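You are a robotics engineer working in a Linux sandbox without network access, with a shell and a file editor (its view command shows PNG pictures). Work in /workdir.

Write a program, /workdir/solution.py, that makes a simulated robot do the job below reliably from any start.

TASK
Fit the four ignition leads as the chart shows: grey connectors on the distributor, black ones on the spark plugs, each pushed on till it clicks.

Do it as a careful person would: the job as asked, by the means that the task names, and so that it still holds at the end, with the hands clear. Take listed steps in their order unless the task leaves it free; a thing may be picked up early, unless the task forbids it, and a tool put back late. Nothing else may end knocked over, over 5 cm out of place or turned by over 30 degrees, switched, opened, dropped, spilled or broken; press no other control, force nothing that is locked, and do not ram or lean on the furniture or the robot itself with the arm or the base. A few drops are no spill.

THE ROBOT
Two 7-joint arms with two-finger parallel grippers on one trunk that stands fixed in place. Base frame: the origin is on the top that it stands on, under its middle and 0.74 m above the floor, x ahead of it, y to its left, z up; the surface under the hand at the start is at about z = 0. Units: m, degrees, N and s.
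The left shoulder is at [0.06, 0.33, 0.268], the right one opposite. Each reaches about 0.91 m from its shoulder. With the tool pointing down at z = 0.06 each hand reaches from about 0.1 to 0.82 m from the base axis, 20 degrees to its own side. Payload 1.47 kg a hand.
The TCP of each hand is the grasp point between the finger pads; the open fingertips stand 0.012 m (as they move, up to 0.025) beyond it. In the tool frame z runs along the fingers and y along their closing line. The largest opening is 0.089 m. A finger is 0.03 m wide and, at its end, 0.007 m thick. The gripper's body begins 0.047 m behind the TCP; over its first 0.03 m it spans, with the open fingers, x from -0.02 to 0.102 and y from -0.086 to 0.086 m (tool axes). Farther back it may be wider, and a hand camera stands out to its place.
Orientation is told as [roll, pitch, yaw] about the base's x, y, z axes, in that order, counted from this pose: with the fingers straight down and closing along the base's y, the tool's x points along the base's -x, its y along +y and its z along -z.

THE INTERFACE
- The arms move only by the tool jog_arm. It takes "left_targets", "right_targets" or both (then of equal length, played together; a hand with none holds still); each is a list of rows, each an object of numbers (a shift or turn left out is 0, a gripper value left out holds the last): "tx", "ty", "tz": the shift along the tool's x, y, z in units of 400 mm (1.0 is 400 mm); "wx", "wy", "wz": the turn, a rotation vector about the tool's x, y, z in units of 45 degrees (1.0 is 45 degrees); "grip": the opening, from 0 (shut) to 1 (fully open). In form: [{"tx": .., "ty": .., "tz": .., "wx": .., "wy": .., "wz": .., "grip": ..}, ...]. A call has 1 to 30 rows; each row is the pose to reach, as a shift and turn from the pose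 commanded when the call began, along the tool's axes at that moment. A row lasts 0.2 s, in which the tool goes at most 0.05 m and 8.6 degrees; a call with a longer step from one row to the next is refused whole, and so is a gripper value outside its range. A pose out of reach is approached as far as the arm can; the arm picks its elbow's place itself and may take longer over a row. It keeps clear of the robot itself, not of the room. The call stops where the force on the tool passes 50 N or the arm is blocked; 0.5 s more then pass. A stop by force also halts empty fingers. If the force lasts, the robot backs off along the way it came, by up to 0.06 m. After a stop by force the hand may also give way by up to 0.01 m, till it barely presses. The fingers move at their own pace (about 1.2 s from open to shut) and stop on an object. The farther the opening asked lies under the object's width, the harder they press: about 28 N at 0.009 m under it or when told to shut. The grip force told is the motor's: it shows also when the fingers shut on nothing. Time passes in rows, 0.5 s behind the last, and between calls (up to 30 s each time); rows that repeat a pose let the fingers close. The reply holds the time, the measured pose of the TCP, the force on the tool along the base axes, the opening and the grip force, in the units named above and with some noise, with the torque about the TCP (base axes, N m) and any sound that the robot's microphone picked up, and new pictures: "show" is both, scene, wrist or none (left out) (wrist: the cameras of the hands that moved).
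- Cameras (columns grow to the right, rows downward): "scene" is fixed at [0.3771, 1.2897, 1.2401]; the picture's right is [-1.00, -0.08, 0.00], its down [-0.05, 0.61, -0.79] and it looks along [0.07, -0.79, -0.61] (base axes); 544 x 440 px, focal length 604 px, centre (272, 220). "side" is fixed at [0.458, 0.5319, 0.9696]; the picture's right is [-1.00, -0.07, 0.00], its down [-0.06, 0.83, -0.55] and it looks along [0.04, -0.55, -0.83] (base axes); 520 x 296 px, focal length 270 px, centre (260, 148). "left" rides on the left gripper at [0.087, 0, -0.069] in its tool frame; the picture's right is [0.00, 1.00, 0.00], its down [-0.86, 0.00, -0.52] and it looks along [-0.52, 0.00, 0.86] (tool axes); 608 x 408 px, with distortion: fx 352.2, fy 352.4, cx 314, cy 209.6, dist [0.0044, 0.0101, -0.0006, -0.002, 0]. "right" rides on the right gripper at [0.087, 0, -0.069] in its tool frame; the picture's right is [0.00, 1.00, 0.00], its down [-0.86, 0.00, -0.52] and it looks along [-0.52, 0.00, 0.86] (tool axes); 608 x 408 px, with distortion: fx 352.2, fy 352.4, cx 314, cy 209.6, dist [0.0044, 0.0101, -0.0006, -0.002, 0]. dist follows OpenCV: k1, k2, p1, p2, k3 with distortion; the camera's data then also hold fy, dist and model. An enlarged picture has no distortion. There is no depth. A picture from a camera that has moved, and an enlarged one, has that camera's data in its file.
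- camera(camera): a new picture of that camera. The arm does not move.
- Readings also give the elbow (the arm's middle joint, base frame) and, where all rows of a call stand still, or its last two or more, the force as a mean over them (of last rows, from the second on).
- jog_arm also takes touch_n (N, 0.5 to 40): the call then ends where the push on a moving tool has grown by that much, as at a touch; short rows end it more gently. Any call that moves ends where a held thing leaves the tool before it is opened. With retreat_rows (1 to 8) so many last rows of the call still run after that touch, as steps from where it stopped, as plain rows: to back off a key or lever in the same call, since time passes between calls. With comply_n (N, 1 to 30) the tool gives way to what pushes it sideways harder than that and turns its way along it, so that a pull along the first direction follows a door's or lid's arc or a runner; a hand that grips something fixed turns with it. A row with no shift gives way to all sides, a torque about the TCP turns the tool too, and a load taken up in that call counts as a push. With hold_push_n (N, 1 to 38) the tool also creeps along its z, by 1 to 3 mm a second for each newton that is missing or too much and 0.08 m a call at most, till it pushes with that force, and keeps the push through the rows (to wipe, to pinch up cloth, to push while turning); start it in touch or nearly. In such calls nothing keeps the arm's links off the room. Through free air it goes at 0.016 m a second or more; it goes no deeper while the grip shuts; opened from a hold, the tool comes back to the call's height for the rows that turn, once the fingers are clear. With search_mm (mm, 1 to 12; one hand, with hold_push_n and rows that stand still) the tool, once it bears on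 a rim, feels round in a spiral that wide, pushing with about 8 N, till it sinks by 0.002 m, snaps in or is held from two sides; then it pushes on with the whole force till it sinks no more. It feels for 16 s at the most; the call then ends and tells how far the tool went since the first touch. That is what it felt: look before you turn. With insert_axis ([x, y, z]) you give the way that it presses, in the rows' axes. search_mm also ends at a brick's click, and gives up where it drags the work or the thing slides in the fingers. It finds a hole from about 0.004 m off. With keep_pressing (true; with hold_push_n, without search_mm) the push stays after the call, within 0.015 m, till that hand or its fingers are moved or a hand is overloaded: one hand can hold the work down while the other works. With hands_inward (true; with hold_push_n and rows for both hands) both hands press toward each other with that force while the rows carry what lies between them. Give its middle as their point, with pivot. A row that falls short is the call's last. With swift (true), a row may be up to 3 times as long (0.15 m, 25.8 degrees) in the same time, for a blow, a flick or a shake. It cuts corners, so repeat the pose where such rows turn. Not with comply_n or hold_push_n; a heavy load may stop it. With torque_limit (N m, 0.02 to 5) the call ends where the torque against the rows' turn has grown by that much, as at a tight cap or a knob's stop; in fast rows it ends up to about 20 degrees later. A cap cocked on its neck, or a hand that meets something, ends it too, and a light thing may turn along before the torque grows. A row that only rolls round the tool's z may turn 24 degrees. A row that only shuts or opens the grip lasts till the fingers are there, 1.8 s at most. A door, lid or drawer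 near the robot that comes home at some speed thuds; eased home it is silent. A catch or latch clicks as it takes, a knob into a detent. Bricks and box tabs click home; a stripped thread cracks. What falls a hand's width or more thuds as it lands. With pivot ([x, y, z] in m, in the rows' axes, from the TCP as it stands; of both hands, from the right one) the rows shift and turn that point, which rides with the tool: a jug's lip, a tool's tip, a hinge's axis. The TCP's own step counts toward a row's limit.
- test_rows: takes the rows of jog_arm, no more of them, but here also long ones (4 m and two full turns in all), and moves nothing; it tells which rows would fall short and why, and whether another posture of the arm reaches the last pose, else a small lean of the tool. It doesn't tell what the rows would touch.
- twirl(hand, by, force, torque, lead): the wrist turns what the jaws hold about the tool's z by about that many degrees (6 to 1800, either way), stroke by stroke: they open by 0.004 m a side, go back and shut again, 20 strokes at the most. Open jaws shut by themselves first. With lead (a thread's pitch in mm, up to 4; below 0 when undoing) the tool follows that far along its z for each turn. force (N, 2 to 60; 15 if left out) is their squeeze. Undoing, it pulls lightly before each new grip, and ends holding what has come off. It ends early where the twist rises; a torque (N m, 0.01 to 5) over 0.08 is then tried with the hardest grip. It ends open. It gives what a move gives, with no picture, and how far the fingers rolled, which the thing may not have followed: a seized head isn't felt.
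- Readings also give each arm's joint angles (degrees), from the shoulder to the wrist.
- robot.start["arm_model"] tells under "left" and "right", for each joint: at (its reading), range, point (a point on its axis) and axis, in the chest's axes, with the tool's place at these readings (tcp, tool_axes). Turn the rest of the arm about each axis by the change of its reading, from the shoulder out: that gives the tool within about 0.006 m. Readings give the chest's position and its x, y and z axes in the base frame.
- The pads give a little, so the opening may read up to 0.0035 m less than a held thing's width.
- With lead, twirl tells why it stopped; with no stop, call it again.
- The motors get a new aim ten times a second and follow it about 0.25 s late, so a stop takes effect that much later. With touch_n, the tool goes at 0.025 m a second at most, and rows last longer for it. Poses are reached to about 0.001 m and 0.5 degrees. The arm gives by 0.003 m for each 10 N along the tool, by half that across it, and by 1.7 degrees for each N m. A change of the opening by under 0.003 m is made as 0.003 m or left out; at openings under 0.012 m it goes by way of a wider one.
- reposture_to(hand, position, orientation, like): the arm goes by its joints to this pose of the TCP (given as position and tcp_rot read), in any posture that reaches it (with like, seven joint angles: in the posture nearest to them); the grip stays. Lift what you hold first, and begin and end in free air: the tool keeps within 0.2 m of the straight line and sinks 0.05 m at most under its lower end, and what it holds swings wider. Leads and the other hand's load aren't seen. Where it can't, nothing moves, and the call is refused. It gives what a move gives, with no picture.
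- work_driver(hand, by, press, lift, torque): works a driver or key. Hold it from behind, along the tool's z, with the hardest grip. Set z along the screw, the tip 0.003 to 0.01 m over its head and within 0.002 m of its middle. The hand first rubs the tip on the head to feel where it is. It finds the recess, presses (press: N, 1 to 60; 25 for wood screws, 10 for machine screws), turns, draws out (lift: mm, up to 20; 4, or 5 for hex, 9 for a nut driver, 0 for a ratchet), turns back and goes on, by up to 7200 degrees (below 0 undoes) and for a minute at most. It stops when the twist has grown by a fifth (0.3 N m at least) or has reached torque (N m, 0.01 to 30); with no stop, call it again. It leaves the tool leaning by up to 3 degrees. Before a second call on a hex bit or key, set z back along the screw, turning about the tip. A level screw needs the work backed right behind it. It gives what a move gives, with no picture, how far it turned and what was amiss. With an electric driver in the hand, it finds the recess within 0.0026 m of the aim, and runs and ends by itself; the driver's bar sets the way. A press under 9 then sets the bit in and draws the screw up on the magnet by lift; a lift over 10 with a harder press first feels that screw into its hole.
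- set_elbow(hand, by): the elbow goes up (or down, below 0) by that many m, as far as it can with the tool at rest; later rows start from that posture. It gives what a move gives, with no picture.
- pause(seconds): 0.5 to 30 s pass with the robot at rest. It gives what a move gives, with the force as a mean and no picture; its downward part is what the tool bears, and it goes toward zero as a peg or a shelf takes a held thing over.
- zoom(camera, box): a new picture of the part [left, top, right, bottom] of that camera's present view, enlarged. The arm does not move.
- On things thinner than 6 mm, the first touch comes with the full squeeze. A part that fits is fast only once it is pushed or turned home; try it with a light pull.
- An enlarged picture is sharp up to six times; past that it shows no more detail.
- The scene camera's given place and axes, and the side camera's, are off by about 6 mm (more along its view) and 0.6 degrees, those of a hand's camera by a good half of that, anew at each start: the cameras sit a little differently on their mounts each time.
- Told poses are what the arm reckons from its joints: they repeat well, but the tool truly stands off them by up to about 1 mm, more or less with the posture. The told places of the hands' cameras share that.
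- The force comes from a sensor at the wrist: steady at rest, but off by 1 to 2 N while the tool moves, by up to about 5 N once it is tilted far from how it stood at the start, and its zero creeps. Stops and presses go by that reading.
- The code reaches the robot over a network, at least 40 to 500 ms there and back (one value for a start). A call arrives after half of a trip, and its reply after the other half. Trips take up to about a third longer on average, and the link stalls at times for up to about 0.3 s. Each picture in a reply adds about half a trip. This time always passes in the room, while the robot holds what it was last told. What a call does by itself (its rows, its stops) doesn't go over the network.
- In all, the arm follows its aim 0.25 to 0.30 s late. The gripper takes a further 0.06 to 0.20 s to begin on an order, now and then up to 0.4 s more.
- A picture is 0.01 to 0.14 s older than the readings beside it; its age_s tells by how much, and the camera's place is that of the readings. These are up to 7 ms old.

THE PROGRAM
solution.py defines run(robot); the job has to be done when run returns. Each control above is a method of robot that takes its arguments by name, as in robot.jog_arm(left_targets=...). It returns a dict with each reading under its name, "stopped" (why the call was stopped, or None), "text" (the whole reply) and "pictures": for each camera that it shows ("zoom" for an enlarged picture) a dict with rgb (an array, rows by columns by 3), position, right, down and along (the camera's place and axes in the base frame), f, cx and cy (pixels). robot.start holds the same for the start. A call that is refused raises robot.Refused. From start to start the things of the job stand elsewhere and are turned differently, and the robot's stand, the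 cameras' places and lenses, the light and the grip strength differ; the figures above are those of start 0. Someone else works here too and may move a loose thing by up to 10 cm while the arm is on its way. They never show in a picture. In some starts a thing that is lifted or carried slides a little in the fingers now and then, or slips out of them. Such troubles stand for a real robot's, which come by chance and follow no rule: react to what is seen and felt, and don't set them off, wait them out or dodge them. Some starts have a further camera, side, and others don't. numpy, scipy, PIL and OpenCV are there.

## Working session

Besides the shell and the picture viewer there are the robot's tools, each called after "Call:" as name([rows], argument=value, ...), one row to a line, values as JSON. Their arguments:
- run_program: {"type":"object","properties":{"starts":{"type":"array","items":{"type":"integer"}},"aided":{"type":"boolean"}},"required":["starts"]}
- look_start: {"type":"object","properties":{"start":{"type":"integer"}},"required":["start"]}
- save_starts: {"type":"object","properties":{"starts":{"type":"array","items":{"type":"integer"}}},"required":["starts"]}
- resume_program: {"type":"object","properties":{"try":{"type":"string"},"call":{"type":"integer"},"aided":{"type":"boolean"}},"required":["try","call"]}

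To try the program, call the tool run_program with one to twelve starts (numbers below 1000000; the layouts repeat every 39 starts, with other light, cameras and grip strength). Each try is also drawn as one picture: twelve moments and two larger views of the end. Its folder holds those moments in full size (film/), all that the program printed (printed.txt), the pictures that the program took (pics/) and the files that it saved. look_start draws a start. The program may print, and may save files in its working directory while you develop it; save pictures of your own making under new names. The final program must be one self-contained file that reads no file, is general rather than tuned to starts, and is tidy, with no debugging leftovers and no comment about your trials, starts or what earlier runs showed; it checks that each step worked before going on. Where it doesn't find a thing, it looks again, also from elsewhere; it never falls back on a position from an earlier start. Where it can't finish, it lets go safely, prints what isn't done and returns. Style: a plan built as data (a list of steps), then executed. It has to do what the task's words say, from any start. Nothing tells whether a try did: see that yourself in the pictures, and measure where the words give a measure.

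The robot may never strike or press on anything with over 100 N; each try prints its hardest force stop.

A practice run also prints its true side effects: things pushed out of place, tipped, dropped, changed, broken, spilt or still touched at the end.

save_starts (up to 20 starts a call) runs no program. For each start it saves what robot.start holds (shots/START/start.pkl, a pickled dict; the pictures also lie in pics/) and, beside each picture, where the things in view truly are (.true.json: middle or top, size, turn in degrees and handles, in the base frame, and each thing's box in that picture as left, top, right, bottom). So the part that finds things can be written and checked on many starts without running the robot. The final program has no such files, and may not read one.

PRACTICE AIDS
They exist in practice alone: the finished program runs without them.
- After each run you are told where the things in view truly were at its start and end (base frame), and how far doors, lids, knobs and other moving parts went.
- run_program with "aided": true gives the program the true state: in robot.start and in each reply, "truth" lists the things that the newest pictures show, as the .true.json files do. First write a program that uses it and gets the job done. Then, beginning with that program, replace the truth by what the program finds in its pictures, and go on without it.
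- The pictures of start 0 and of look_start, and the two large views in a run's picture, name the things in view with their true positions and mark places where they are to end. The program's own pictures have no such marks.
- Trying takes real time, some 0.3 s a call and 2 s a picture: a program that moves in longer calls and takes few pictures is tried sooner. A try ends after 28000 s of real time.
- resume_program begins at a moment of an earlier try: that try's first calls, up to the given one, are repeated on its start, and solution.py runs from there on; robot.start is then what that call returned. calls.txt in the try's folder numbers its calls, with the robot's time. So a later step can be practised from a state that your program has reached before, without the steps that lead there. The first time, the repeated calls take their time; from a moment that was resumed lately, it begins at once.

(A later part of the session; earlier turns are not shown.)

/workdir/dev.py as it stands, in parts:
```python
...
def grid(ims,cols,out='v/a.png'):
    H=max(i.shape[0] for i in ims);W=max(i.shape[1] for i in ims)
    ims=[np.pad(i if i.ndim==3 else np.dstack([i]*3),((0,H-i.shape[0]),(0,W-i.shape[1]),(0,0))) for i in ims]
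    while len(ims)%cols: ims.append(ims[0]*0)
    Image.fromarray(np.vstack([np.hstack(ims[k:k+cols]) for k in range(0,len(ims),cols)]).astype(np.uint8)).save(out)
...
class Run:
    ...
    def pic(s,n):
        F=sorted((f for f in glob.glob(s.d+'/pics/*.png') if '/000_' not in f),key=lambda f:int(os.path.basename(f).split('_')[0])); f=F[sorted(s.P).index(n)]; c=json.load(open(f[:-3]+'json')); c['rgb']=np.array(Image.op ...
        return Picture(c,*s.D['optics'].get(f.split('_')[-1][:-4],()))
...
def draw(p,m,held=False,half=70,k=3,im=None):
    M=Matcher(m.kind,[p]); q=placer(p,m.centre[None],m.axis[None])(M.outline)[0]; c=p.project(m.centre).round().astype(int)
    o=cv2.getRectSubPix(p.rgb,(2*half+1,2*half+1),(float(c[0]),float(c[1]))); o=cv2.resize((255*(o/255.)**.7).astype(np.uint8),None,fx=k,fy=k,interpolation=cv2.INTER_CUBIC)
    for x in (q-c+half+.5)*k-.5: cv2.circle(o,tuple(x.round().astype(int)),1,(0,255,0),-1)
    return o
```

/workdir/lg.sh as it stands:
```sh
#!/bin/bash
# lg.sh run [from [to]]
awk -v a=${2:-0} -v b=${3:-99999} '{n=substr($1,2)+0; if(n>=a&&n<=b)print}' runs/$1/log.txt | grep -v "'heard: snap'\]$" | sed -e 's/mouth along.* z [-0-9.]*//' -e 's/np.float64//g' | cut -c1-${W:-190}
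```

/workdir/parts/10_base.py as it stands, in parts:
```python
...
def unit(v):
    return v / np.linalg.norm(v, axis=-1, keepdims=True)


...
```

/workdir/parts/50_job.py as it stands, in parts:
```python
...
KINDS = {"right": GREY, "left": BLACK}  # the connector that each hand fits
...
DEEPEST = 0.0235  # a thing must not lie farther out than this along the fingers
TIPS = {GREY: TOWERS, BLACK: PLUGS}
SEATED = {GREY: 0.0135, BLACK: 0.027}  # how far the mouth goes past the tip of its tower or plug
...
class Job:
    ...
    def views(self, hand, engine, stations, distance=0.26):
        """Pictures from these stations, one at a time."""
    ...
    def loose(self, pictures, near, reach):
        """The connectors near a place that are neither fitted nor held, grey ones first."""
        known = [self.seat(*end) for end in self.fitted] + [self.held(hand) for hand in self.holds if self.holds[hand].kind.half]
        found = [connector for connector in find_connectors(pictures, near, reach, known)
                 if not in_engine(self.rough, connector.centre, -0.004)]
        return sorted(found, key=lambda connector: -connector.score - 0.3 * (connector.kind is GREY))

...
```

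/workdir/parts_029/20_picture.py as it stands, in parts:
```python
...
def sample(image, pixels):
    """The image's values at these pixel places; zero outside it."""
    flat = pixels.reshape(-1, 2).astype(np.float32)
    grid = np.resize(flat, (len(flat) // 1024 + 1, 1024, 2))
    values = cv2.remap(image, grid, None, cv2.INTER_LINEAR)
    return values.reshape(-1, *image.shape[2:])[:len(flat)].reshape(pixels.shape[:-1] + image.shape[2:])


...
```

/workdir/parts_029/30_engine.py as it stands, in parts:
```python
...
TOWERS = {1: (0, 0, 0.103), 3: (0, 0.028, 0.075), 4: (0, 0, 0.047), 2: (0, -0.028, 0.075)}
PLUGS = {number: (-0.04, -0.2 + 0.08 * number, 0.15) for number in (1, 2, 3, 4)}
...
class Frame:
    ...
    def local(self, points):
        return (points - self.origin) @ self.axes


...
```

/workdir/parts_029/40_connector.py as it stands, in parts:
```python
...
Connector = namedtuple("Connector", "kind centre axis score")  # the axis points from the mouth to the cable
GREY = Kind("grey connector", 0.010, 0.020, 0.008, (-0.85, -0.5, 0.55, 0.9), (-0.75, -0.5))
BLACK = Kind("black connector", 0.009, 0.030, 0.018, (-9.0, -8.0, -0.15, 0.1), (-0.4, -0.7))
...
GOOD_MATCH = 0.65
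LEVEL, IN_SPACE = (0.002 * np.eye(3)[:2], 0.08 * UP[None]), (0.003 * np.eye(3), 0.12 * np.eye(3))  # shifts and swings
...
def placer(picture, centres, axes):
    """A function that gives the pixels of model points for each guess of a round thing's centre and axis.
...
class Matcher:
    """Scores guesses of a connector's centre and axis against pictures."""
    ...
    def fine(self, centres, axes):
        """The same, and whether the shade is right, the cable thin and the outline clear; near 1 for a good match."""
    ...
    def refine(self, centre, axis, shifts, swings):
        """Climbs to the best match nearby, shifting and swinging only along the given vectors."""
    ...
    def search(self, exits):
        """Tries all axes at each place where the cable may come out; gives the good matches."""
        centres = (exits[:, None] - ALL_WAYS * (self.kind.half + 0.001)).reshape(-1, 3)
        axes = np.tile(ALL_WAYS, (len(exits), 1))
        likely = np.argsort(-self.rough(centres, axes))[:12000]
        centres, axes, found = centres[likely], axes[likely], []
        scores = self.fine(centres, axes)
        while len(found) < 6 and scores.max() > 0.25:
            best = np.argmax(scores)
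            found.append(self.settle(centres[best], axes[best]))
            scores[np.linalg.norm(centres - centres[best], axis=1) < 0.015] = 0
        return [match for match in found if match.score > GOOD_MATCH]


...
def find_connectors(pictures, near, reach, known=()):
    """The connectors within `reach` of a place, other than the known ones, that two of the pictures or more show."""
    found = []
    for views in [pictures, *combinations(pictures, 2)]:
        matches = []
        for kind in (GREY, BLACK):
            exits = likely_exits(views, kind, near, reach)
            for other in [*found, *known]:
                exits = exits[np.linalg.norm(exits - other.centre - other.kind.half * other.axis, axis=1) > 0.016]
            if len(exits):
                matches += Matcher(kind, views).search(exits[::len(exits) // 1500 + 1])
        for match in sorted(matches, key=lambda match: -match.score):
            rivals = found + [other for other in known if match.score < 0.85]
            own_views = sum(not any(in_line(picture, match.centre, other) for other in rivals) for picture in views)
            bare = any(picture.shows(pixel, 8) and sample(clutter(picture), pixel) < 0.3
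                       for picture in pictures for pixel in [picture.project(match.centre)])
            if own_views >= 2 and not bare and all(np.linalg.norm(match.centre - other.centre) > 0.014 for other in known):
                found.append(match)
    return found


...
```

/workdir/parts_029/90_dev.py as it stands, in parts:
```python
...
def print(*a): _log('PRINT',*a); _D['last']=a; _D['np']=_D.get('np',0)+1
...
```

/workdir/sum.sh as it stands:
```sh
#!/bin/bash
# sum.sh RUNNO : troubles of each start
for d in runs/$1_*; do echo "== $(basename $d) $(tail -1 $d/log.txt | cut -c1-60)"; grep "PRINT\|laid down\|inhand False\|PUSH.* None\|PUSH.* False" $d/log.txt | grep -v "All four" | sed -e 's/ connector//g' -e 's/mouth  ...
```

Call:
run_program(starts=[114,116,127,121], aided=true)

```text
start 114: the program ran to its end; ended at 1310 s after 706 calls; force stops 0; side effects: none; picture: runs/031_start114/film.png
truly, at the start (base frame, m): red ignition lead middle [0.708, -0.371, 0.006]; short grey connector middle [0.714, -0.477, 0.01], turned 167.0 degrees; long black connector middle [0.642, -0.467, 0.01], turned 160.0 degrees; red ignition lead middle [0.654, -0.436, 0.014]; short grey connector middle [0.571, -0.485, 0.012], turned -46.0 degrees; long black connector middle [0.548, -0.465, 0.011], turned -84.0 degrees; red ignition lead middle [0.219, 0.075, 0.005]; short grey connector middle [0.161, -0.01, 0.01], turned 132.0 degrees; long black connector middle [0.131, 0.008, 0.009], turned 139.0 degrees; red ignition lead middle [0.17, 0.232, 0.005]; short grey connector middle [0.117, 0.144, 0.01], turned 132.0 degrees; long black connector middle [0.074, 0.17, 0.009], turned 136.0 degrees
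truly, at the end (base frame, m): red ignition lead middle [0.5, -0.002, 0.117]; short grey connector middle [0.455, -0.071, 0.076], turned 135.0 degrees; long black connector middle [0.416, -0.093, 0.149], turned 134.0 degrees; red ignition lead middle [0.57, -0.087, 0.117]; short grey connector middle [0.495, -0.111, 0.075], turned 133.0 degrees; long black connector middle [0.472, -0.15, 0.15], turned 136.0 degrees; red ignition lead middle [0.478, 0.013, 0.093]; short grey connector middle [0.475, -0.091, 0.048], turned 134.0 degrees; long black connector middle [0.359, -0.037, 0.149], turned 135.0 degrees; red ignition lead middle [0.575, -0.093, 0.128]; short grey connector middle [0.475, -0.091, 0.103], turned 132.0 degrees; long black connector middle [0.529, -0.207, 0.15], turned 135.0 degrees; wiring chart middle [0.445, -0.614, 0.133], turned 140.0 degrees
('All four leads are fitted.',) 0

start 116: the program ran to its end; ended at 1168 s after 551 calls; force stops 0; side effects: none; picture: runs/031_start116/film.png
truly, at the start (base frame, m): red ignition lead middle [0.734, -0.189, 0.005]; short grey connector middle [0.731, -0.293, 0.01], turned 162.0 degrees; long black connector middle [0.674, -0.286, 0.009], turned 163.0 degrees; red ignition lead middle [0.62, -0.238, 0.005]; short grey connector middle [0.575, -0.332, 0.01], turned 138.0 degrees; long black connector middle [0.526, -0.302, 0.009], turned 139.0 degrees; red ignition lead middle [0.194, 0.163, 0.005]; short grey connector middle [0.182, 0.059, 0.01], turned 158.0 degrees; long black connector middle [0.126, 0.071, 0.009], turned 158.0 degrees; red ignition lead middle [0.202, 0.292, 0.005]; short grey connector middle [0.188, 0.189, 0.011], turned 157.0 degrees;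 long black connector middle [0.133, 0.201, 0.009], turned 157.0 degrees
truly, at the end (base frame, m): red ignition lead middle [0.575, -0.02, 0.13]; short grey connector middle [0.475, -0.021, 0.103], turned 132.0 degrees; long black connector middle [0.529, -0.135, 0.15], turned 135.0 degrees; red ignition lead middle [0.569, -0.011, 0.117]; short grey connector middle [0.495, -0.04, 0.075], turned 134.0 degrees; long black connector middle [0.472, -0.079, 0.15], turned 135.0 degrees; red ignition lead middle [0.478, 0.085, 0.098]; short grey connector middle [0.475, -0.02, 0.048], turned 136.0 degrees; long black connector middle [0.359, 0.034, 0.15], turned 136.0 degrees; red ignition lead middle [0.498, 0.068, 0.116]; short grey connector middle [0.455, -0.001, 0.075], turned 133.0 degrees; long black connector middle [0.416, -0.023, 0.15], turned 135.0 degrees; wiring chart middle [0.481, -0.525, 0.133], turned 145.0 degrees
('All four leads are fitted.',) 0

start 127: the program ran to its end; ended at 960 s after 548 calls; force stops 0; side effects: none; picture: runs/031_start127/film.png
truly, at the start (base frame, m): red ignition lead middle [0.728, -0.266, 0.005]; short grey connector middle [0.744, -0.369, 0.01], turned 173.0 degrees; long black connector middle [0.686, -0.373, 0.009], turned 173.0 degrees; red ignition lead middle [0.665, -0.166, 0.007]; short grey connector middle [0.609, -0.245, 0.012], turned -24.0 degrees; long black connector middle [0.583, -0.235, 0.011], turned -59.0 degrees; red ignition lead middle [0.299, 0.15, 0.006]; short grey connector middle [0.232, 0.069, 0.01], turned 125.0 degrees; long black connector middle [0.19, 0.113, 0.01], turned 123.0 degrees; red ignition lead middle [0.207, 0.111, 0.005]; short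 grey connector middle [0.116, 0.06, 0.01], turned 104.0 degrees; long black connector middle [0.093, 0.112, 0.009], turned 104.0 degrees
truly, at the end (base frame, m): red ignition lead middle [0.569, -0.012, 0.117]; short grey connector middle [0.495, -0.04, 0.075], turned 134.0 degrees; long black connector middle [0.472, -0.079, 0.15], turned 135.0 degrees; red ignition lead middle [0.576, -0.021, 0.13]; short grey connector middle [0.475, -0.021, 0.103], turned 132.0 degrees; long black connector middle [0.529, -0.136, 0.15], turned 135.0 degrees; red ignition lead middle [0.498, 0.068, 0.115]; short grey connector middle [0.455, -0.001, 0.075], turned 133.0 degrees; long black connector middle [0.416, -0.023, 0.15], turned 135.0 degrees; red ignition lead middle [0.479, 0.084, 0.096]; short grey connector middle [0.475, -0.02, 0.048], turned 135.0 degrees; long black connector middle [0.359, 0.034, 0.15], turned 134.0 degrees; wiring chart middle [0.41, -0.561, 0.133], turned 144.0 degrees
('All four leads are fitted.',) 0

start 121: the program ran to its end; ended at 961 s after 513 calls; force stops 0; side effects: none; picture: runs/031_start121/film.png
truly, at the start (base frame, m): red ignition lead middle [0.37, -0.681, 0.005]; short grey connector middle [0.273, -0.72, 0.01], turned 96.0 degrees; long black connector middle [0.258, -0.666, 0.009], turned 96.0 degrees; red ignition lead middle [0.337, -0.591, 0.005]; short grey connector middle [0.235, -0.613, 0.01], turned 86.0 degrees; long black connector middle [0.228, -0.557, 0.009], turned 87.0 degrees; red ignition lead middle [0.448, -0.019, 0.005]; short grey connector middle [0.346, -0.04, 0.01], turned 86.0 degrees; long black connector middle [0.339, 0.016, 0.009], turned 86.0 degrees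; red ignition lead middle [0.267, 0.067, 0.005]; short grey connector middle [0.159, 0.079, 0.01], turned 58.0 degrees; long black connector middle [0.18, 0.132, 0.009], turned 58.0 degrees; wiring chart middle [0.053, -0.753, 0.133], turned 98.0 degrees
truly, at the end (base frame, m): red ignition lead middle [0.447, -0.348, 0.124]; short grey connector middle [0.371, -0.328, 0.075], turned 89.0 degrees; long black connector middle [0.328, -0.34, 0.15], turned 90.0 degrees; red ignition lead middle [0.446, -0.369, 0.133]; short grey connector middle [0.372, -0.3, 0.104], turned 89.0 degrees; long black connector middle [0.328, -0.42, 0.15], turned 91.0 degrees; red ignition lead middle [0.448, -0.228, 0.097]; short grey connector middle [0.372, -0.3, 0.048], turned 91.0 degrees; long black connector middle [0.328, -0.18, 0.15], turned 90.0 degrees; red ignition lead middle [0.448, -0.242, 0.125]; short grey connector middle [0.371, -0.272, 0.075], turned 90.0 degrees; long black connector middle [0.328, -0.26, 0.15], turned 91.0 degrees; wiring chart middle [0.053, -0.753, 0.133], turned 98.0 degrees
('All four leads are fitted.',) 0
```

```bash
cd /workdir; ./sum.sh 031; for r in 114 116 127 121; do grep -c "out of reach" runs/031_start$r/log.txt; grep -h "robot's body" runs/031_start$r/log.txt | cut -c1-150 | head -5; done; grep -h "hanging" runs/031_*/log.txt | sed -e 's/mouth.*off/off/' | cut -c1-150 | head -40
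```

```text
== 031_start114 [696 1310s] PRINT All four leads are fitted.
[94 196s] inhand False right hold [ 1.113 -0.    21.273] pitch -0.1 w 0.006 cable 0.80 at [-0.01  0.12  0.32]
[367 739s] inhand False right hold [-0.268 -0.    21.255] pitch 0.1 w 0.006 cable 0.80 at [-0.01   0.121  0.32 ]
[436 856s] PUSH left 2 -22 False 0.5:5,-1,-2 5.2:4,-1,-0 5.2:6,0,0 .. 20.3:20,-1,0 20.6:22,-1,0 20.8:23,2,2 21.1:25,-0,-1 21.2:26,
[577 1110s] inhand False left hold [-1.842  0.    22.565] pitch 2.7 w 0.0168 black 0.89 at [0.031 0.28  0.3  ] err 0.2mm 1.0deg 
[652 1242s] PUSH left 1 -25 False 12.7:6,2,0 13.6:7,3,0 17.8:5,-3,-1 .. 20.9:19,-2,-1 20.9:20,-2,-0 21.3:22,2,0 21.5:24,2,-0 21.6:
== 031_start116 [545 1167s] PRINT All four leads are fitted.
[179 404s] inhand False right hold [ 0.745  0.    20.016] pitch 0.1 w 0.006 cable 0.80 at [-0.01  0.12  0.32]
[433 970s] inhand False right hold [-0.274  0.    17.588] pitch -0.1 w 0.0056 cable 0.80 at [-0.009  0.12   0.32 ]
[502 1095s] PUSH left 1 -25 False 8.4:4,-2,-0 13.6:6,3,1 14.5:8,2,1 .. 20.9:18,0,-0 21.2:20,1,0 21.5:22,-1,0 21.6:23,-1,0 22.1:25,
== 031_start121 [513 961s] PRINT All four leads are fitted.
[224 423s] PUSH left 3 -15 False 12.3:6,-2,-0 13.4:8,-1,1 13.5:10,0,0 .. 20.9:20,2,0 20.9:22,-0,-0 21.1:23,-0,0 21.3:25,-1,-0 22.0
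[362 682s] PUSH left 2 -22 False 12.6:5,-3,1 13.8:6,-1,1 14.5:8,-1,-0 .. 21.3:18,2,0 21.6:21,-1,-1 21.9:22,-0,0 21.9:23,0,-0 22.3:
== 031_start127 [543 960s] PRINT All four leads are fitted.
[187 346s] inhand False right hold [ 0.603  0.    20.057] pitch 0.1 w 0.0056 cable 0.80 at [-0.01   0.12   0.319]
[428 800s] inhand False right hold [-0.131  0.    16.458] pitch 0.1 w 0.0056 cable 0.80 at [-0.01   0.121  0.32 ]
[497 903s] PUSH left 1 -25 False 10.4:3,-1,-2 13.7:4,1,-1 13.7:6,2,1 .. 21.5:18,2,1 21.8:20,1,-0 22.1:21,-2,-1 22.2:23,-0,1 22.2:2
24
14
12
0
[80 156s] hanging black connector 1.07 at [-0.022  0.288  0.213] err 2.4mm 36.1deg off [-42.176 -45.24   -7.469] axis [0.411 0.017 0.911]
[87 175s] hanging black connector 1.07 at [0.04  0.29  0.219] err 2.5mm 35.8deg off [ 0.169 -0.506 -1.092] axis [0.413 0.008 0.911]
[113 229s] hanging grey connector 0.72 at [0.045 0.278 0.261] err 0.6mm 20.3deg off [12.166 -4.861 11.172] axis [ 0.479 -0.007  0.878]
[248 484s] hanging black connector 1.07 at [0.039 0.29  0.222] err 1.3mm 18.8deg off [-0.361 -0.831  1.799] axis [ 0.407 -0.103  0.908]
[352 696s] hanging black connector 1.09 at [-0.053  0.329  0.215] err 1.3mm 29.4deg off [-93.214 -37.8    -4.81 ] axis [ 0.334 -0.036  0.942]
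[360 717s] hanging black connector 1.07 at [0.039 0.29  0.219] err 2.0mm 29.1deg off [-0.693 -0.584 -1.218] axis [ 0.328 -0.033  0.944]
[380 762s] hanging grey connector 0.73 at [0.019 0.292 0.236] err 1.3mm 23.2deg off [-16.264 -13.43  -13.783] axis [ 0.46  -0.122  0.88 ]
[569 1094s] hanging grey connector 0.70 at [0.041 0.278 0.277] err 1.0mm 13.4deg off [ 9.748 -7.869 26.542] axis [ 0.469 -0.029  0.883]
[596 1144s] hanging black connector 1.03 at [0.015 0.275 0.212] err 1.1mm 31.2deg off [ -7.114 -28.038  -7.828] axis [ 0.441 -0.019  0.898]
[69 153s] hanging black connector 1.08 at [0.039 0.291 0.22 ] err 3.4mm 19.1deg off [-1.218 -0.172 -0.357] axis [ 0.396 -0.09   0.914]
[165 356s] hanging black connector 1.02 at [-0.02   0.287  0.212] err 2.5mm 36.3deg off [-40.602 -44.843  -8.302] axis [0.41  0.017 0.912]
[172 378s] hanging black connector 1.05 at [0.041 0.29  0.22 ] err 2.6mm 34.9deg off [ 0.315  0.665 -0.117] axis [0.403 0.01  0.915]
[192 429s] hanging grey connector 0.71 at [0.043 0.277 0.259] err 2.5mm 20.1deg off [11.441 -7.193  9.024] axis [ 0.469 -0.     0.883]
[313 684s] hanging black connector 1.07 at [0.041 0.291 0.221] err 3.1mm 18.9deg off [0.012 1.065 0.933] axis [ 0.399 -0.089  0.913]
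[419 923s] hanging black connector 1.01 at [-0.021  0.286  0.214] err 3.9mm 35.2deg off [-39.628 -46.072  -5.87 ] axis [0.404 0.014 0.915]
[426 945s] hanging black connector 1.06 at [0.041 0.29  0.22 ] err 2.3mm 34.8deg off [0.74  1.341 0.213] axis [0.399 0.009 0.917]
[446 995s] hanging grey connector 0.77 at [0.043 0.276 0.26 ] err 1.5mm 18.3deg off [11.62  -7.543  9.831] axis [0.441 0.004 0.898]
[69 144s] hanging black connector 1.04 at [0.041 0.291 0.221] err 1.3mm 19.8deg off [1.067 0.526 1.247] axis [ 0.415 -0.089  0.906]
[168 332s] hanging black connector 1.02 at [0.031 0.304 0.219] err 1.4mm 12.0deg off [-8.885 13.872 -0.773] axis [ 0.315 -0.107  0.943]
[304 588s] hanging black connector 1.02 at [0.041 0.291 0.221] err 1.8mm 19.8deg off [1.434 1.391 0.809] axis [ 0.391 -0.072  0.918]
[433 829s] hanging black connector 1.02 at [0.042 0.291 0.222] err 1.3mm 19.8deg off [2.007 0.751 1.827] axis [ 0.397 -0.069  0.915]
[69 128s] hanging black connector 1.08 at [0.038 0.289 0.221] err 2.6mm 19.3deg off [-0.864 -1.935  0.751] axis [ 0.394 -0.085  0.915]
[173 308s] hanging black connector 1.06 at [-0.022  0.287  0.224] err 3.1mm 35.1deg off [-41.746 -45.914   4.034] axis [0.391 0.018 0.92 ]
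[180 325s] hanging black connector 1.06 at [0.04  0.291 0.219] err 3.1mm 35.4deg off [-0.311  0.5   -0.694] axis [0.396 0.022 0.918]
[200 368s] hanging grey connector 0.73 at [0.04  0.276 0.257] err 2.8mm 20.5deg off [10.031 -9.517  7.224] axis [ 0.46  -0.005  0.888]
[309 565s] hanging black connector 1.08 at [0.04  0.288 0.222] err 1.8mm 19.2deg off [ 1.433 -1.34   1.806] axis [ 0.395 -0.08   0.915]
[413 760s] hanging black connector 1.06 at [-0.043  0.313  0.225] err 5.1mm 31.4deg off [-74.803 -42.1     5.484] axis [ 0.344 -0.003  0.939]
[421 779s] hanging black connector 1.08 at [0.04  0.29  0.218] err 2.7mm 30.9deg off [-0.118 -0.1   -1.956] axis [ 0.345 -0.021  0.938]
[441 821s] hanging grey connector 0.71 at [0.027 0.283 0.254] err 2.5mm 20.7deg off [ -4.068 -13.689   4.301] axis [ 0.442 -0.083  0.893]
```

View /workdir/runs/031_start114/film.png

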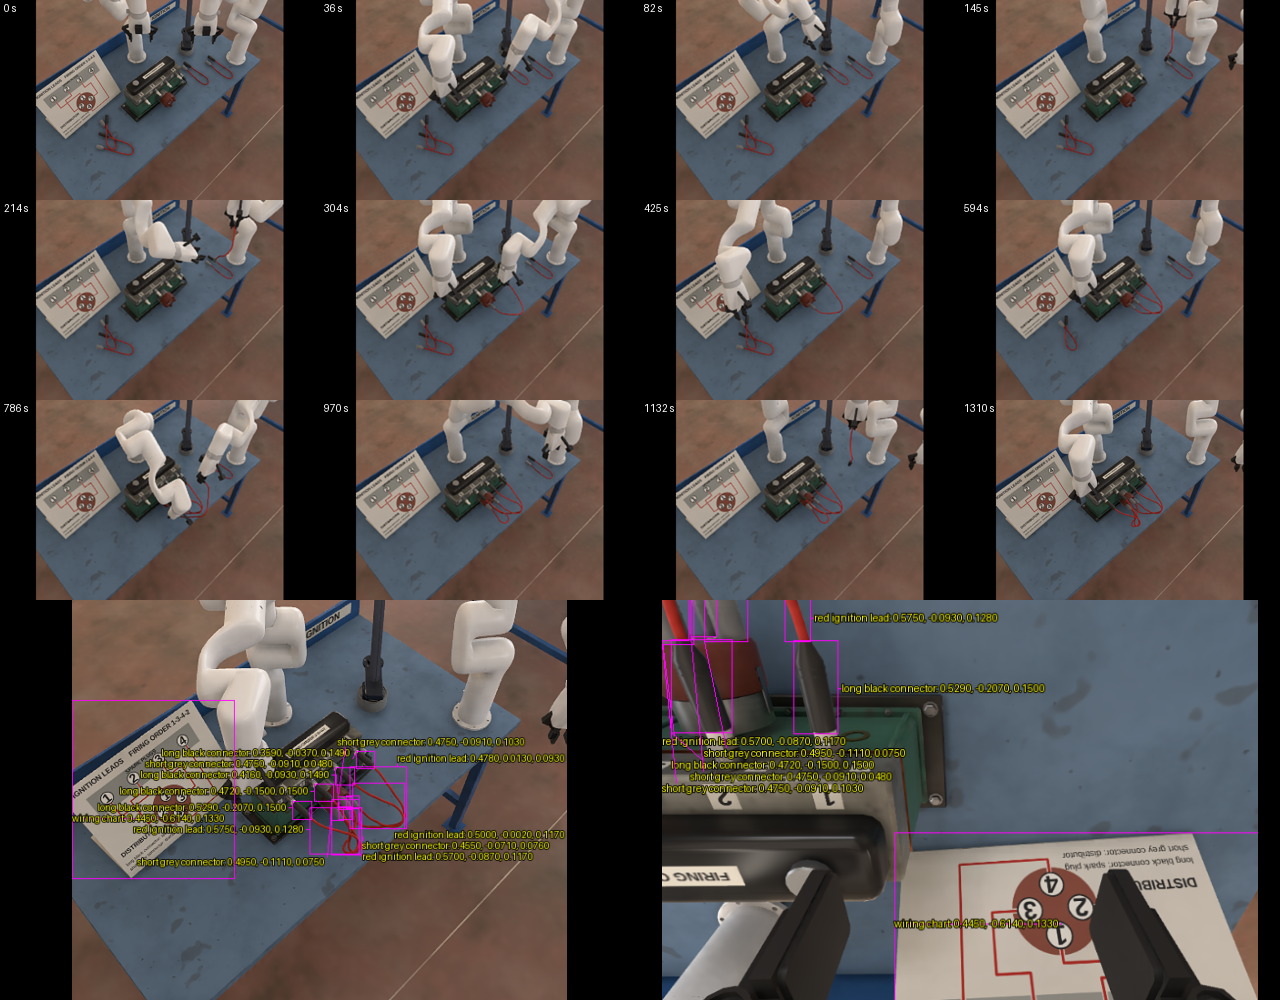

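```bash
cd /workdir && cat dev.py; ./lg.sh 031_start114 555 600; cat t24.py | head -40
```

```text
import glob,json,sys,os,time
from PIL import Image
for f in sorted(glob.glob('/workdir/parts/[1-5]*.py')): exec(open(f).read())
np.set_printoptions(precision=3,suppress=True,linewidth=170)
def npz(path):
    d=np.load(path,allow_pickle=True); return {k:(d[k] if d[k].ndim else d[k].item()) for k in d.files}
def taxis(t): return level(t['yaw']-90)*np.sin(np.radians(t['tilt']))+UP*np.cos(np.radians(t['tilt']))
def grid(ims,cols,out='v/a.png'):
    H=max(i.shape[0] for i in ims);W=max(i.shape[1] for i in ims)
    ims=[np.pad(i if i.ndim==3 else np.dstack([i]*3),((0,H-i.shape[0]),(0,W-i.shape[1]),(0,0))) for i in ims]
    while len(ims)%cols: ims.append(ims[0]*0)
    Image.fromarray(np.vstack([np.hstack(ims[k:k+cols]) for k in range(0,len(ims),cols)]).astype(np.uint8)).save(out)
RUNS=sorted(glob.glob('/workdir/runs/017_*'))
import pickle
class Run:
    def __init__(s,pat):
        s.d=sorted(glob.glob('/workdir/runs/'+pat))[-1]; s.D=pickle.load(open(s.d+'/dev.pkl','rb')); s.P={p[0]:p for p in s.D['pics']}
        s.E={h:Frame(*v) for h,v in s.D['engines'].items()}
    def pic(s,n):
        F=sorted((f for f in glob.glob(s.d+'/pics/*.png') if '/000_' not in f),key=lambda f:int(os.path.basename(f).split('_')[0])); f=F[sorted(s.P).index(n)]; c=json.load(open(f[:-3]+'json')); c['rgb']=np.array(Image.open(f).convert('RGB'))
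        return Picture(c,*s.D['optics'].get(f.split('_')[-1][:-4],()))
    def truth(s,n,kind=''): return [t for t in s.P[n][2] if 'conn' in t['name'] and kind in t['name']]
    def pose(s,n,h):
        p,A=s.pic(n).told; al=unit(CAMERA_SIGHT); C=np.column_stack([[0,1,0],np.cross(al,[0,1,0]),al]); ax=A@C.T; return p-ax@CAMERA_PLACE,ax
def draw(p,m,held=False,half=70,k=3,im=None):
    M=Matcher(m.kind,[p]); q=placer(p,m.centre[None],m.axis[None])(M.outline)[0]; c=p.project(m.centre).round().astype(int)
    o=cv2.getRectSubPix(p.rgb,(2*half+1,2*half+1),(float(c[0]),float(c[1]))); o=cv2.resize((255*(o/255.)**.7).astype(np.uint8),None,fx=k,fy=k,interpolation=cv2.INTER_CUBIC)
    for x in (q-c+half+.5)*k-.5: cv2.circle(o,tuple(x.round().astype(int)),1,(0,255,0),-1)
    return o
[556 1076s] presented left [57.6, -57.1, -1.3, 125.0, -14.4, 99.0, 42.9]
[569 1094s] hanging grey connector 0.70 at [0.041 0.278 0.277] err 1.0mm 13.4deg  off [ 9.748 -7.869 26.542] axis [ 0.469 -0.029  0.883]
[572 1098s] confirm grey connector 0.74 at [0.042 0.277 0.276] err 2.2mm 12.4deg 
[574 1102s] closed right hold [-3.749  0.    18.839] pitch 20.0 w 0.0184
[577 1110s] inhand False left hold [-1.842  0.    22.565] pitch 2.7 w 0.0168 black connector 0.89 at [0.031 0.28  0.3  ] err 0.2mm 1.0deg 
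[579 1114s] let go left
[587 1130s] presented right [57.6, -1.1, 12.5, 86.1, 0.2, 94.9, 79.9]
[596 1144s] hanging black connector 1.03 at [0.015 0.275 0.212] err 1.1mm 31.2deg  off [ -7.114 -28.038  -7.828] axis [ 0.441 -0.019  0.898]
[599 1155s] confirm black connector 1.09 at [0.016 0.275 0.211] err 1.4mm 30.1deg 
from dev import *
import re
for run in sys.argv[1:]:
    R=Run(run); E=R.E['right']; fit=[]; seen=0; S=[]; T0=time.time(); cnt=0
    for l in open(R.d+'/log.txt'):
        m=re.match(r'\[(\d+) \d+s\] (scan \[([^\]]*)\]|hanging|see_hanging TROUBLE)',l)
        if not m: continue
        n=int(m[1]); K=[k for k in sorted(R.P) if k<=n][-3:]; P=[R.pic(k) for k in K]
        snap=R.D['snaps'][K[-1]-1]
        known=[Connector(k,E(np.array({GREY:TOWERS,BLACK:PLUGS}[k][num])+(k.half-SEATED[k])*N),E.n,1) for kn,num in snap['fitted'] for k in [GREY if 'grey' in kn else BLACK]]
        if m[3]:
            t=np.array(m[3].split(),float); reach=.3 if any(np.allclose(t,s) for s in STATIONS) else .11; near=E(t)
        else: near=E(.01,.3,.23); reach=.14; P=P[::-1]
        F=find_connectors(P,near,reach,known); cnt+=1
        T=[t for t in R.truth(K[1]) if np.linalg.norm(t['centre']-near)<reach-.03 and sum(p.shows(p.project(np.array(t['centre'])),25) for p in P)>=2 and all(np.linalg.norm(t['centre']-k.centre)>.02 for k in known)]
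        msg=[]
        for f in F:
            e=min([np.linalg.norm(t['centre']-f.centre) for k in K for t in R.truth(k,f.kind.name[:4])]+[9])
            if e>.007: msg.append(f'FALSE {f.kind.name[:5]} {f.score:.2f} {E.local(f.centre)} {e*1000:.0f}')
            else: S.append((f.kind is GREY,f.score))
        for t in T:
            if all(np.linalg.norm(t['centre']-f.centre)>.007 or f.kind.name[:4] not in t['name'] for f in F): msg.append(f"MISS {t['name'][:10]} {E.local(np.array(t['centre']))}")
        if msg: print(run,n,m[2],' | '.join(msg))
    S=np.array(S); print(run,'scans',cnt,'grey',np.percentile(S[S[:,0]>0,1],[0,10,50]),'black',np.percentile(S[S[:,0]==0,1],[0,10,50]),len(S),f'{(time.time()-T0)/cnt:.1f}s each')
```

```bash
cd /workdir && cat > t30.py <<'EOF'
from dev import *
import re
ims=[]
for d in sorted(glob.glob('runs/031_*')+glob.glob('runs/029_*')):
    R=Run(os.path.basename(d)); E=R.E['right']
    for l in open(R.d+'/log.txt'):
        m=re.match(r'\[(\d+) \d+s\] hanging grey connector ([\d.]+) at \[([^\]]*)\].*axis \[([^\]]*)\]',l)
        if not m: continue
        n=int(m[1]); K=[k for k in sorted(R.P) if k<=n][-3:]; P=[R.pic(k) for k in K]
        c=Matcher(GREY,P).refine(E(np.array(m[3].split(),float)),unit(np.array(m[4].split(),float)),*IN_SPACE)
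        out=[]
        for p in P:
            M=Matcher(GREY,[p]); _,like,red=M.views[0]; place=placer(p,c.centre[None],c.axis[None]); body,cable=place(M.body),place(M.cable)
            shade=sample(p.light,body).mean((1,2))-np.median(sample(p.light,cable)[...,0],1)
            out.append(f"{M.fine(c.centre[None],c.axis[None])[0]:.2f} like {sample(like,body).mean():.2f} red {sample(red,cable).mean():.2f} sh {shade[0]:.2f} t {sample(np.dstack(p.tones),body).mean((0,1)).round(2)}")
        print(os.path.basename(d),n,round(c.score,2),' | '.join(out))
        if len(ims)<9: ims+=[draw(p,c,half=70,k=2) for p in P]
grid(ims,3)
EOF
python t30.py
```

```text
029_start109 360 0.74 0.74 like 1.00 red 1.00 sh -0.35 t [ 0.08  0.19 -0.35] | 0.72 like 1.00 red 1.00 sh -0.31 t [ 0.22  0.19 -0.35] | 0.77 like 1.00 red 1.00 sh -0.37 t [ 0.19  0.19 -0.35]
029_start109 644 0.74 0.75 like 1.00 red 1.00 sh -0.36 t [ 0.07  0.19 -0.35] | 0.72 like 1.00 red 1.00 sh -0.31 t [ 0.15  0.19 -0.35] | 0.75 like 1.00 red 1.00 sh -0.33 t [ 0.17  0.19 -0.35]
029_start111 96 0.8 0.81 like 1.00 red 1.00 sh -0.24 t [ 0.01  0.21 -0.38] | 0.78 like 1.00 red 1.00 sh -0.30 t [-0.    0.22 -0.4 ] | 0.80 like 1.00 red 1.00 sh -0.30 t [ 0.01  0.22 -0.4 ]
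029_start111 123 0.8 0.82 like 1.00 red 1.00 sh -0.28 t [-0.06  0.21 -0.38] | 0.78 like 1.00 red 1.00 sh -0.33 t [ 0.1   0.22 -0.39] | 0.82 like 1.00 red 1.00 sh -0.26 t [ 0.02  0.22 -0.4 ]
029_start84 203 0.81 0.84 like 1.00 red 1.00 sh -0.31 t [-0.08  0.21 -0.39] | 0.76 like 1.00 red 1.00 sh -0.34 t [-0.02  0.22 -0.4 ] | 0.83 like 1.00 red 1.00 sh -0.33 t [-0.06  0.22 -0.4 ]
031_start114 113 0.72 0.81 like 1.00 red 1.00 sh -0.35 t [ 0.16  0.22 -0.4 ] | 0.68 like 1.00 red 1.00 sh -0.33 t [ 0.17  0.22 -0.4 ] | 0.69 like 1.00 red 1.00 sh -0.34 t [ 0.19  0.22 -0.4 ]
031_start114 380 0.73 0.75 like 1.00 red 1.00 sh -0.35 t [ 0.03  0.21 -0.38] | 0.68 like 1.00 red 1.00 sh -0.36 t [ 0.19  0.21 -0.38] | 0.77 like 1.00 red 1.00 sh -0.35 t [ 0.05  0.21 -0.39]
031_start114 569 0.7 0.76 like 1.00 red 1.00 sh -0.42 t [ 0.19  0.22 -0.4 ] | 0.68 like 1.00 red 1.00 sh -0.34 t [ 0.24  0.22 -0.39] | 0.67 like 1.00 red 1.00 sh -0.39 t [ 0.2   0.22 -0.4 ]
031_start116 192 0.71 0.72 like 1.00 red 1.00 sh -0.42 t [ 0.1   0.22 -0.41] | 0.70 like 1.00 red 1.00 sh -0.39 t [ 0.15  0.22 -0.41] | 0.71 like 1.00 red 1.00 sh -0.40 t [ 0.16  0.22 -0.41]
031_start116 446 0.77 0.80 like 1.00 red 1.00 sh -0.43 t [-0.03  0.2  -0.35] | 0.75 like 1.00 red 1.00 sh -0.43 t [-0.02  0.19 -0.35] | 0.75 like 1.00 red 1.00 sh -0.45 t [-0.07  0.19 -0.35]
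031_start127 200 0.73 0.76 like 1.00 red 1.00 sh -0.34 t [ 0.12  0.22 -0.4 ] | 0.69 like 1.00 red 1.00 sh -0.32 t [ 0.27  0.22 -0.41] | 0.74 like 1.00 red 1.00 sh -0.31 t [ 0.16  0.22 -0.42]
031_start127 441 0.71 0.75 like 1.00 red 1.00 sh -0.40 t [ 0.14  0.21 -0.39] | 0.68 like 1.00 red 1.00 sh -0.31 t [ 0.3   0.22 -0.41] | 0.71 like 1.00 red 1.00 sh -0.39 t [ 0.18  0.22 -0.4 ]
```

View /workdir/v/a.png

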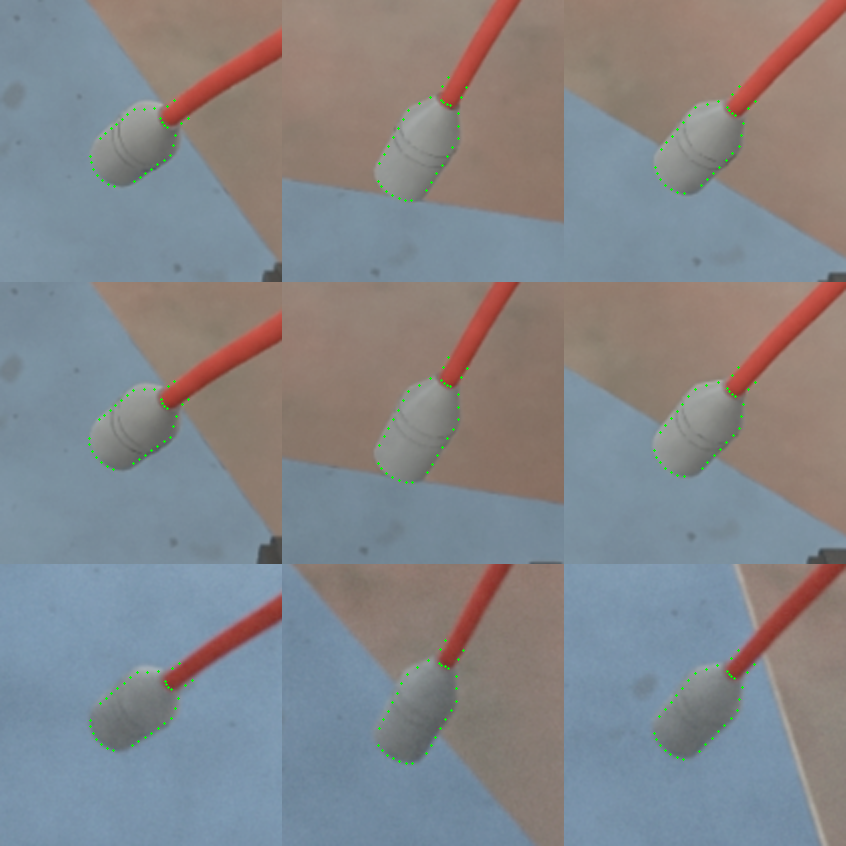

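```bash
cd /workdir && cat > t31.py <<'EOF'
import dev
from dev import *
import re
from multiprocessing import Pool
dev.GOOD_MATCH=0.45
def one(d):
    R=Run(os.path.basename(d)); E=R.E['right']; out=[]
    for l in open(R.d+'/log.txt'):
        m=re.match(r'\[(\d+) \d+s\] hanging (\w+) connector ([\d.]+) at \[([^\]]*)\].*axis \[([^\]]*)\]',l)
        if not m: continue
        n=int(m[1]); K=[k for k in sorted(R.P) if k<=n][-3:]; P=[R.pic(k) for k in K]
        c=E(np.array(m[4].split(),float))
        snap=R.D['snaps'][K[-1]-1]
        known=[Connector(k,E(np.array({GREY:TOWERS,BLACK:PLUGS}[k][num])+(k.half-SEATED[k])*N),E.n,1) for kn,num in snap['fitted'] for k in [GREY if 'grey' in kn else BLACK]]
        F=find_connectors(P[::-1],E(.03,.295,.235),.15,known)
        o=[f"{f.kind.name[:5]} {f.score:.2f} {E.local(f.centre)}" for f in F if np.linalg.norm(f.centre-c)>.01 and f.centre[2]>.09]
        if o: out.append(f"{d} {n} {m[2]} {m[3]} others {o}")
    return out
with Pool(4) as p:
    for o in p.map(one,sorted(glob.glob('runs/031_*')+glob.glob('runs/029_*'))):
        for l in o: print(l)
EOF
nproc; time python t31.py
```

```text
2
runs/029_start109 68 black 1.05 others ['black 0.50 [0.008 0.241 0.266]', 'grey  0.49 [0.009 0.246 0.286]', 'grey  0.48 [0.04  0.217 0.321]', 'grey  0.47 [0.025 0.247 0.301]']
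runs/029_start109 164 black 1.05 others ['grey  0.57 [0.019 0.246 0.298]', 'grey  0.48 [0.039 0.216 0.319]']
runs/029_start109 333 black 0.94 others ['black 0.58 [-0.026  0.228  0.288]', 'grey  0.57 [-0.042  0.261  0.267]']
runs/029_start109 340 black 1.03 others ['grey  0.57 [0.033 0.254 0.311]', 'black 0.53 [0.029 0.242 0.318]', 'black 0.47 [0.013 0.27  0.25 ]']
runs/029_start109 617 black 0.90 others ['grey  0.50 [-0.031  0.245  0.302]']
runs/029_start109 624 black 1.04 others ['grey  0.46 [0.026 0.253 0.314]', 'black 0.55 [0.013 0.241 0.275]']
runs/029_start114 69 black 1.05 others ['grey  0.57 [0.018 0.249 0.301]']
runs/029_start114 134 black 1.05 others ['grey  0.56 [0.016 0.247 0.299]', 'black 0.53 [0.005 0.24  0.271]']
runs/029_start114 192 black 1.07 others ['black 0.49 [0.002 0.234 0.286]']
runs/029_start116 69 black 1.05 others ['grey  0.53 [0.021 0.247 0.303]', 'black 0.49 [0.009 0.24  0.27 ]']
runs/029_start116 166 black 1.05 others ['black 0.50 [-0.043  0.241  0.29 ]', 'black 0.49 [-0.02   0.224  0.302]', 'black 0.50 [-0.055  0.251  0.275]']
runs/029_start116 173 black 1.05 others ['grey  0.57 [0.035 0.238 0.306]', 'grey  0.50 [0.052 0.225 0.338]', 'black 0.46 [0.036 0.261 0.327]']
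runs/029_start116 238 black 1.04 others ['black 0.50 [0.014 0.245 0.323]', 'grey  0.48 [0.031 0.243 0.313]']
runs/029_start116 304 black 1.03 others ['black 0.53 [-0.019  0.224  0.286]', 'grey  0.51 [-0.017  0.232  0.271]', 'grey  0.47 [0.002 0.223 0.276]', 'black 0.58 [-0.02   0.225  0.248]', 'grey  0.55 [0.024 0.195 0.313]']
runs/029_start116 428 black 1.06 others ['black 0.46 [0.007 0.246 0.289]', 'black 0.53 [0.017 0.235 0.287]']
runs/029_start116 533 black 1.02 others ['black 0.51 [-0.04   0.242  0.291]', 'black 0.50 [-0.017  0.225  0.305]', 'black 0.45 [-0.015  0.249  0.289]']
runs/029_start116 540 black 1.03 others ['grey  0.52 [0.029 0.252 0.315]', 'black 0.47 [0.004 0.237 0.266]']
runs/029_start116 644 black 1.06 others ['black 0.46 [-0.04   0.257  0.299]']
runs/029_start116 651 black 1.04 others ['black 0.57 [0.02  0.247 0.323]', 'grey  0.55 [0.033 0.245 0.315]', 'black 0.46 [0.009 0.247 0.291]']
runs/029_start116 746 black 0.96 others ['grey  0.51 [-0.021  0.242  0.28 ]', 'black 0.46 [-0.018  0.228  0.292]', 'black 0.47 [-0.04   0.247  0.281]']
runs/029_start116 753 black 1.05 others ['black 0.56 [0.03  0.267 0.249]']
runs/029_start127 69 black 1.06 others ['grey  0.46 [0.02  0.24  0.298]', 'black 0.46 [0.007 0.258 0.231]']
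runs/029_start127 173 black 1.06 others ['black 0.53 [-0.032  0.237  0.293]']
runs/029_start127 180 black 1.04 others ['grey  0.51 [0.026 0.25  0.307]', 'grey  0.51 [0.037 0.235 0.32 ]', 'grey  0.47 [0.009 0.252 0.288]']
runs/029_start127 245 black 1.05 others ['black 0.55 [-0.042  0.237  0.289]', 'black 0.48 [-0.012  0.229  0.301]', 'grey  0.56 [-0.043  0.259  0.269]', 'black 0.48 [-0.054  0.249  0.272]']
runs/029_start127 252 black 1.06 others ['grey  0.56 [0.031 0.249 0.305]', 'black 0.47 [0.023 0.24  0.313]']
runs/029_start127 317 black 1.06 others ['grey  0.56 [0.028 0.256 0.322]', 'grey  0.60 [0.017 0.245 0.287]', 'black 0.45 [0.011 0.27  0.253]']
runs/029_start80 73 black 0.96 others ['grey  0.59 [0.023 0.246 0.304]', 'black 0.54 [0.021 0.233 0.317]', 'black 0.52 [0.006 0.237 0.267]']
runs/029_start80 168 black 0.99 others ['black 0.61 [0.017 0.23  0.311]', 'grey  0.57 [0.022 0.246 0.303]', 'grey  0.48 [0.036 0.215 0.322]']
runs/029_start80 277 black 0.93 others ['black 0.48 [0.004 0.231 0.3  ]', 'black 0.53 [0.011 0.233 0.277]', 'grey  0.50 [0.027 0.215 0.313]']
runs/029_start80 381 black 0.99 others ['grey  0.59 [0.021 0.245 0.303]', 'black 0.52 [0.006 0.236 0.268]']
runs/029_start84 176 black 0.92 others ['grey  0.47 [-0.051  0.158  0.203]']
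runs/031_start114 80 black 1.07 others ['black 0.49 [-0.009  0.226  0.289]', 'black 0.51 [0.009 0.215 0.305]', 'black 0.45 [-0.028  0.243  0.278]']
runs/031_start114 87 black 1.07 others ['black 0.46 [0.066 0.233 0.335]', 'black 0.49 [0.044 0.252 0.254]']
runs/031_start114 248 black 1.07 others ['black 0.50 [0.047 0.224 0.315]', 'grey  0.47 [0.036 0.236 0.293]']
runs/031_start114 360 black 1.07 others ['black 0.53 [0.042 0.233 0.325]', 'grey  0.46 [0.058 0.233 0.319]']
runs/031_start114 596 black 1.03 others ['grey  0.64 [0.046 0.214 0.305]', 'black 0.59 [0.031 0.217 0.31 ]', 'grey  0.56 [0.034 0.229 0.302]', 'black 0.47 [0.02  0.241 0.225]']
runs/031_start116 69 black 1.08 others ['black 0.54 [0.048 0.223 0.321]', 'grey  0.50 [0.069 0.2   0.332]', 'black 0.48 [0.036 0.214 0.284]', 'grey  0.46 [0.037 0.236 0.296]']
runs/031_start116 165 black 1.02 others ['black 0.56 [-0.002  0.218  0.296]', 'black 0.47 [-0.025  0.241  0.281]']
runs/031_start116 172 black 1.05 others ['black 0.56 [0.063 0.231 0.332]', 'black 0.52 [0.043 0.252 0.251]']
runs/031_start116 313 black 1.07 others ['black 0.52 [0.049 0.223 0.321]', 'grey  0.48 [0.033 0.226 0.287]', 'grey  0.45 [0.069 0.198 0.331]']
runs/031_start116 419 black 1.01 others ['black 0.56 [-0.002  0.22   0.297]', 'black 0.46 [-0.03   0.242  0.273]']
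runs/031_start116 426 black 1.06 others ['black 0.53 [0.063 0.232 0.332]', 'grey  0.47 [0.061 0.241 0.31 ]', 'black 0.52 [0.043 0.253 0.251]']
runs/031_start127 69 black 1.08 others ['grey  0.53 [0.055 0.232 0.316]', 'grey  0.52 [0.067 0.202 0.329]', 'grey  0.45 [0.04  0.233 0.293]']
runs/031_start127 173 black 1.06 others ['black 0.60 [-0.01   0.228  0.293]']
runs/031_start127 180 black 1.06 others ['black 0.53 [0.057 0.231 0.328]', 'grey  0.49 [0.043 0.239 0.303]']
runs/031_start127 309 black 1.08 others ['black 0.52 [0.044 0.22  0.315]', 'grey  0.49 [0.041 0.237 0.298]', 'black 0.46 [0.033 0.211 0.282]', 'grey  0.45 [0.067 0.195 0.33 ]']
runs/031_start127 421 black 1.08 others ['grey  0.49 [0.058 0.229 0.322]']
real	4m10.254s
user	7m12.285s
sys	0m31.318s
```

```bash
cd /workdir && diff -r parts parts_029 | head -5; grep -n "GOOD_MATCH\|score > 0.7\|def loose\|self.loose\|find_connectors" parts/*.py; ls runs | tail -6
```

```text
diff -r parts/10_base.py parts_029/10_base.py
3d2
< from contextlib import suppress
diff -r parts/50_job.py parts_029/50_job.py
362,363c362,363
parts/40_connector.py:11:GOOD_MATCH = 0.65
parts/40_connector.py:124:        return [match for match in found if match.score > GOOD_MATCH]
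parts/40_connector.py:151:def find_connectors(pictures, near, reach, known=()):
parts/50_job.py:192:    def loose(self, pictures, near, reach):
parts/50_job.py:195:        found = [connector for connector in find_connectors(pictures, near, reach, known)
parts/50_job.py:204:        return pictures, self.loose(pictures, self.rough(target), reach)
parts/50_job.py:351:            hanging = [connector for connector in self.loose(pictures[::-1], spot, 0.15)
parts/50_job.py:352:                       if connector.centre[2] > 0.09 and connector.score > 0.7 and connector.kind is KINDS[hand]]
parts/50_job.py:585:            if all(connector and connector.score > 0.7 for connector in seen.values()):
029_start84
030_start114
031_start114
031_start116
031_start121
031_start127
```

```bash
cd /workdir && python - <<'EOF'
def rep(a,b):
    global s
    assert s.count(a)==1,(s.count(a),a); s=s.replace(a,b)
p='parts/40_connector.py'; s=open(p).read()
rep('GOOD_MATCH = 0.65\n','')
rep('''come out; gives the good matches."""''','''come out; gives the best matches."""''')
rep('''        return [match for match in found if match.score > GOOD_MATCH]
''','''        return found
''')
rep('def find_connectors(pictures, near, reach, known=()):','def find_connectors(pictures, near, reach, known, least_score):')
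rep('''                matches += Matcher(kind, views).search(exits[::len(exits) // 1500 + 1])
        for match in sorted(matches, key=lambda match: -match.score):
''','''                matches += Matcher(kind, views).search(exits[::len(exits) // 1500 + 1])
        for match in sorted((match for match in matches if match.score > least_score), key=lambda match: -match.score):
''')
open(p,'w').write(s)
p='parts/50_job.py'; s=open(p).read()
rep('def loose(self, pictures, near, reach):','def loose(self, pictures, near, reach, least_score=0.65):')
rep('find_connectors(pictures, near, reach, known)','find_connectors(pictures, near, reach, known, least_score)')
rep('''self.loose(pictures[::-1], spot, 0.15)
                       if connector.centre[2] > 0.09 and connector.score > 0.7 and connector.kind is KINDS[hand]]''','''self.loose(pictures[::-1], spot, 0.15, HANGING_SCORES[KINDS[hand]])
                       if connector.centre[2] > 0.09 and connector.kind is KINDS[hand]]''')
rep('''TIPS = {GREY''','''HANGING_SCORES = {GREY: 0.56, BLACK: 0.74}  # the least match in the air; grey stands out little against the floor
TIPS = {GREY''')
open(p,'w').write(s)
EOF
./build.sh
```

```text
(no output)
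```

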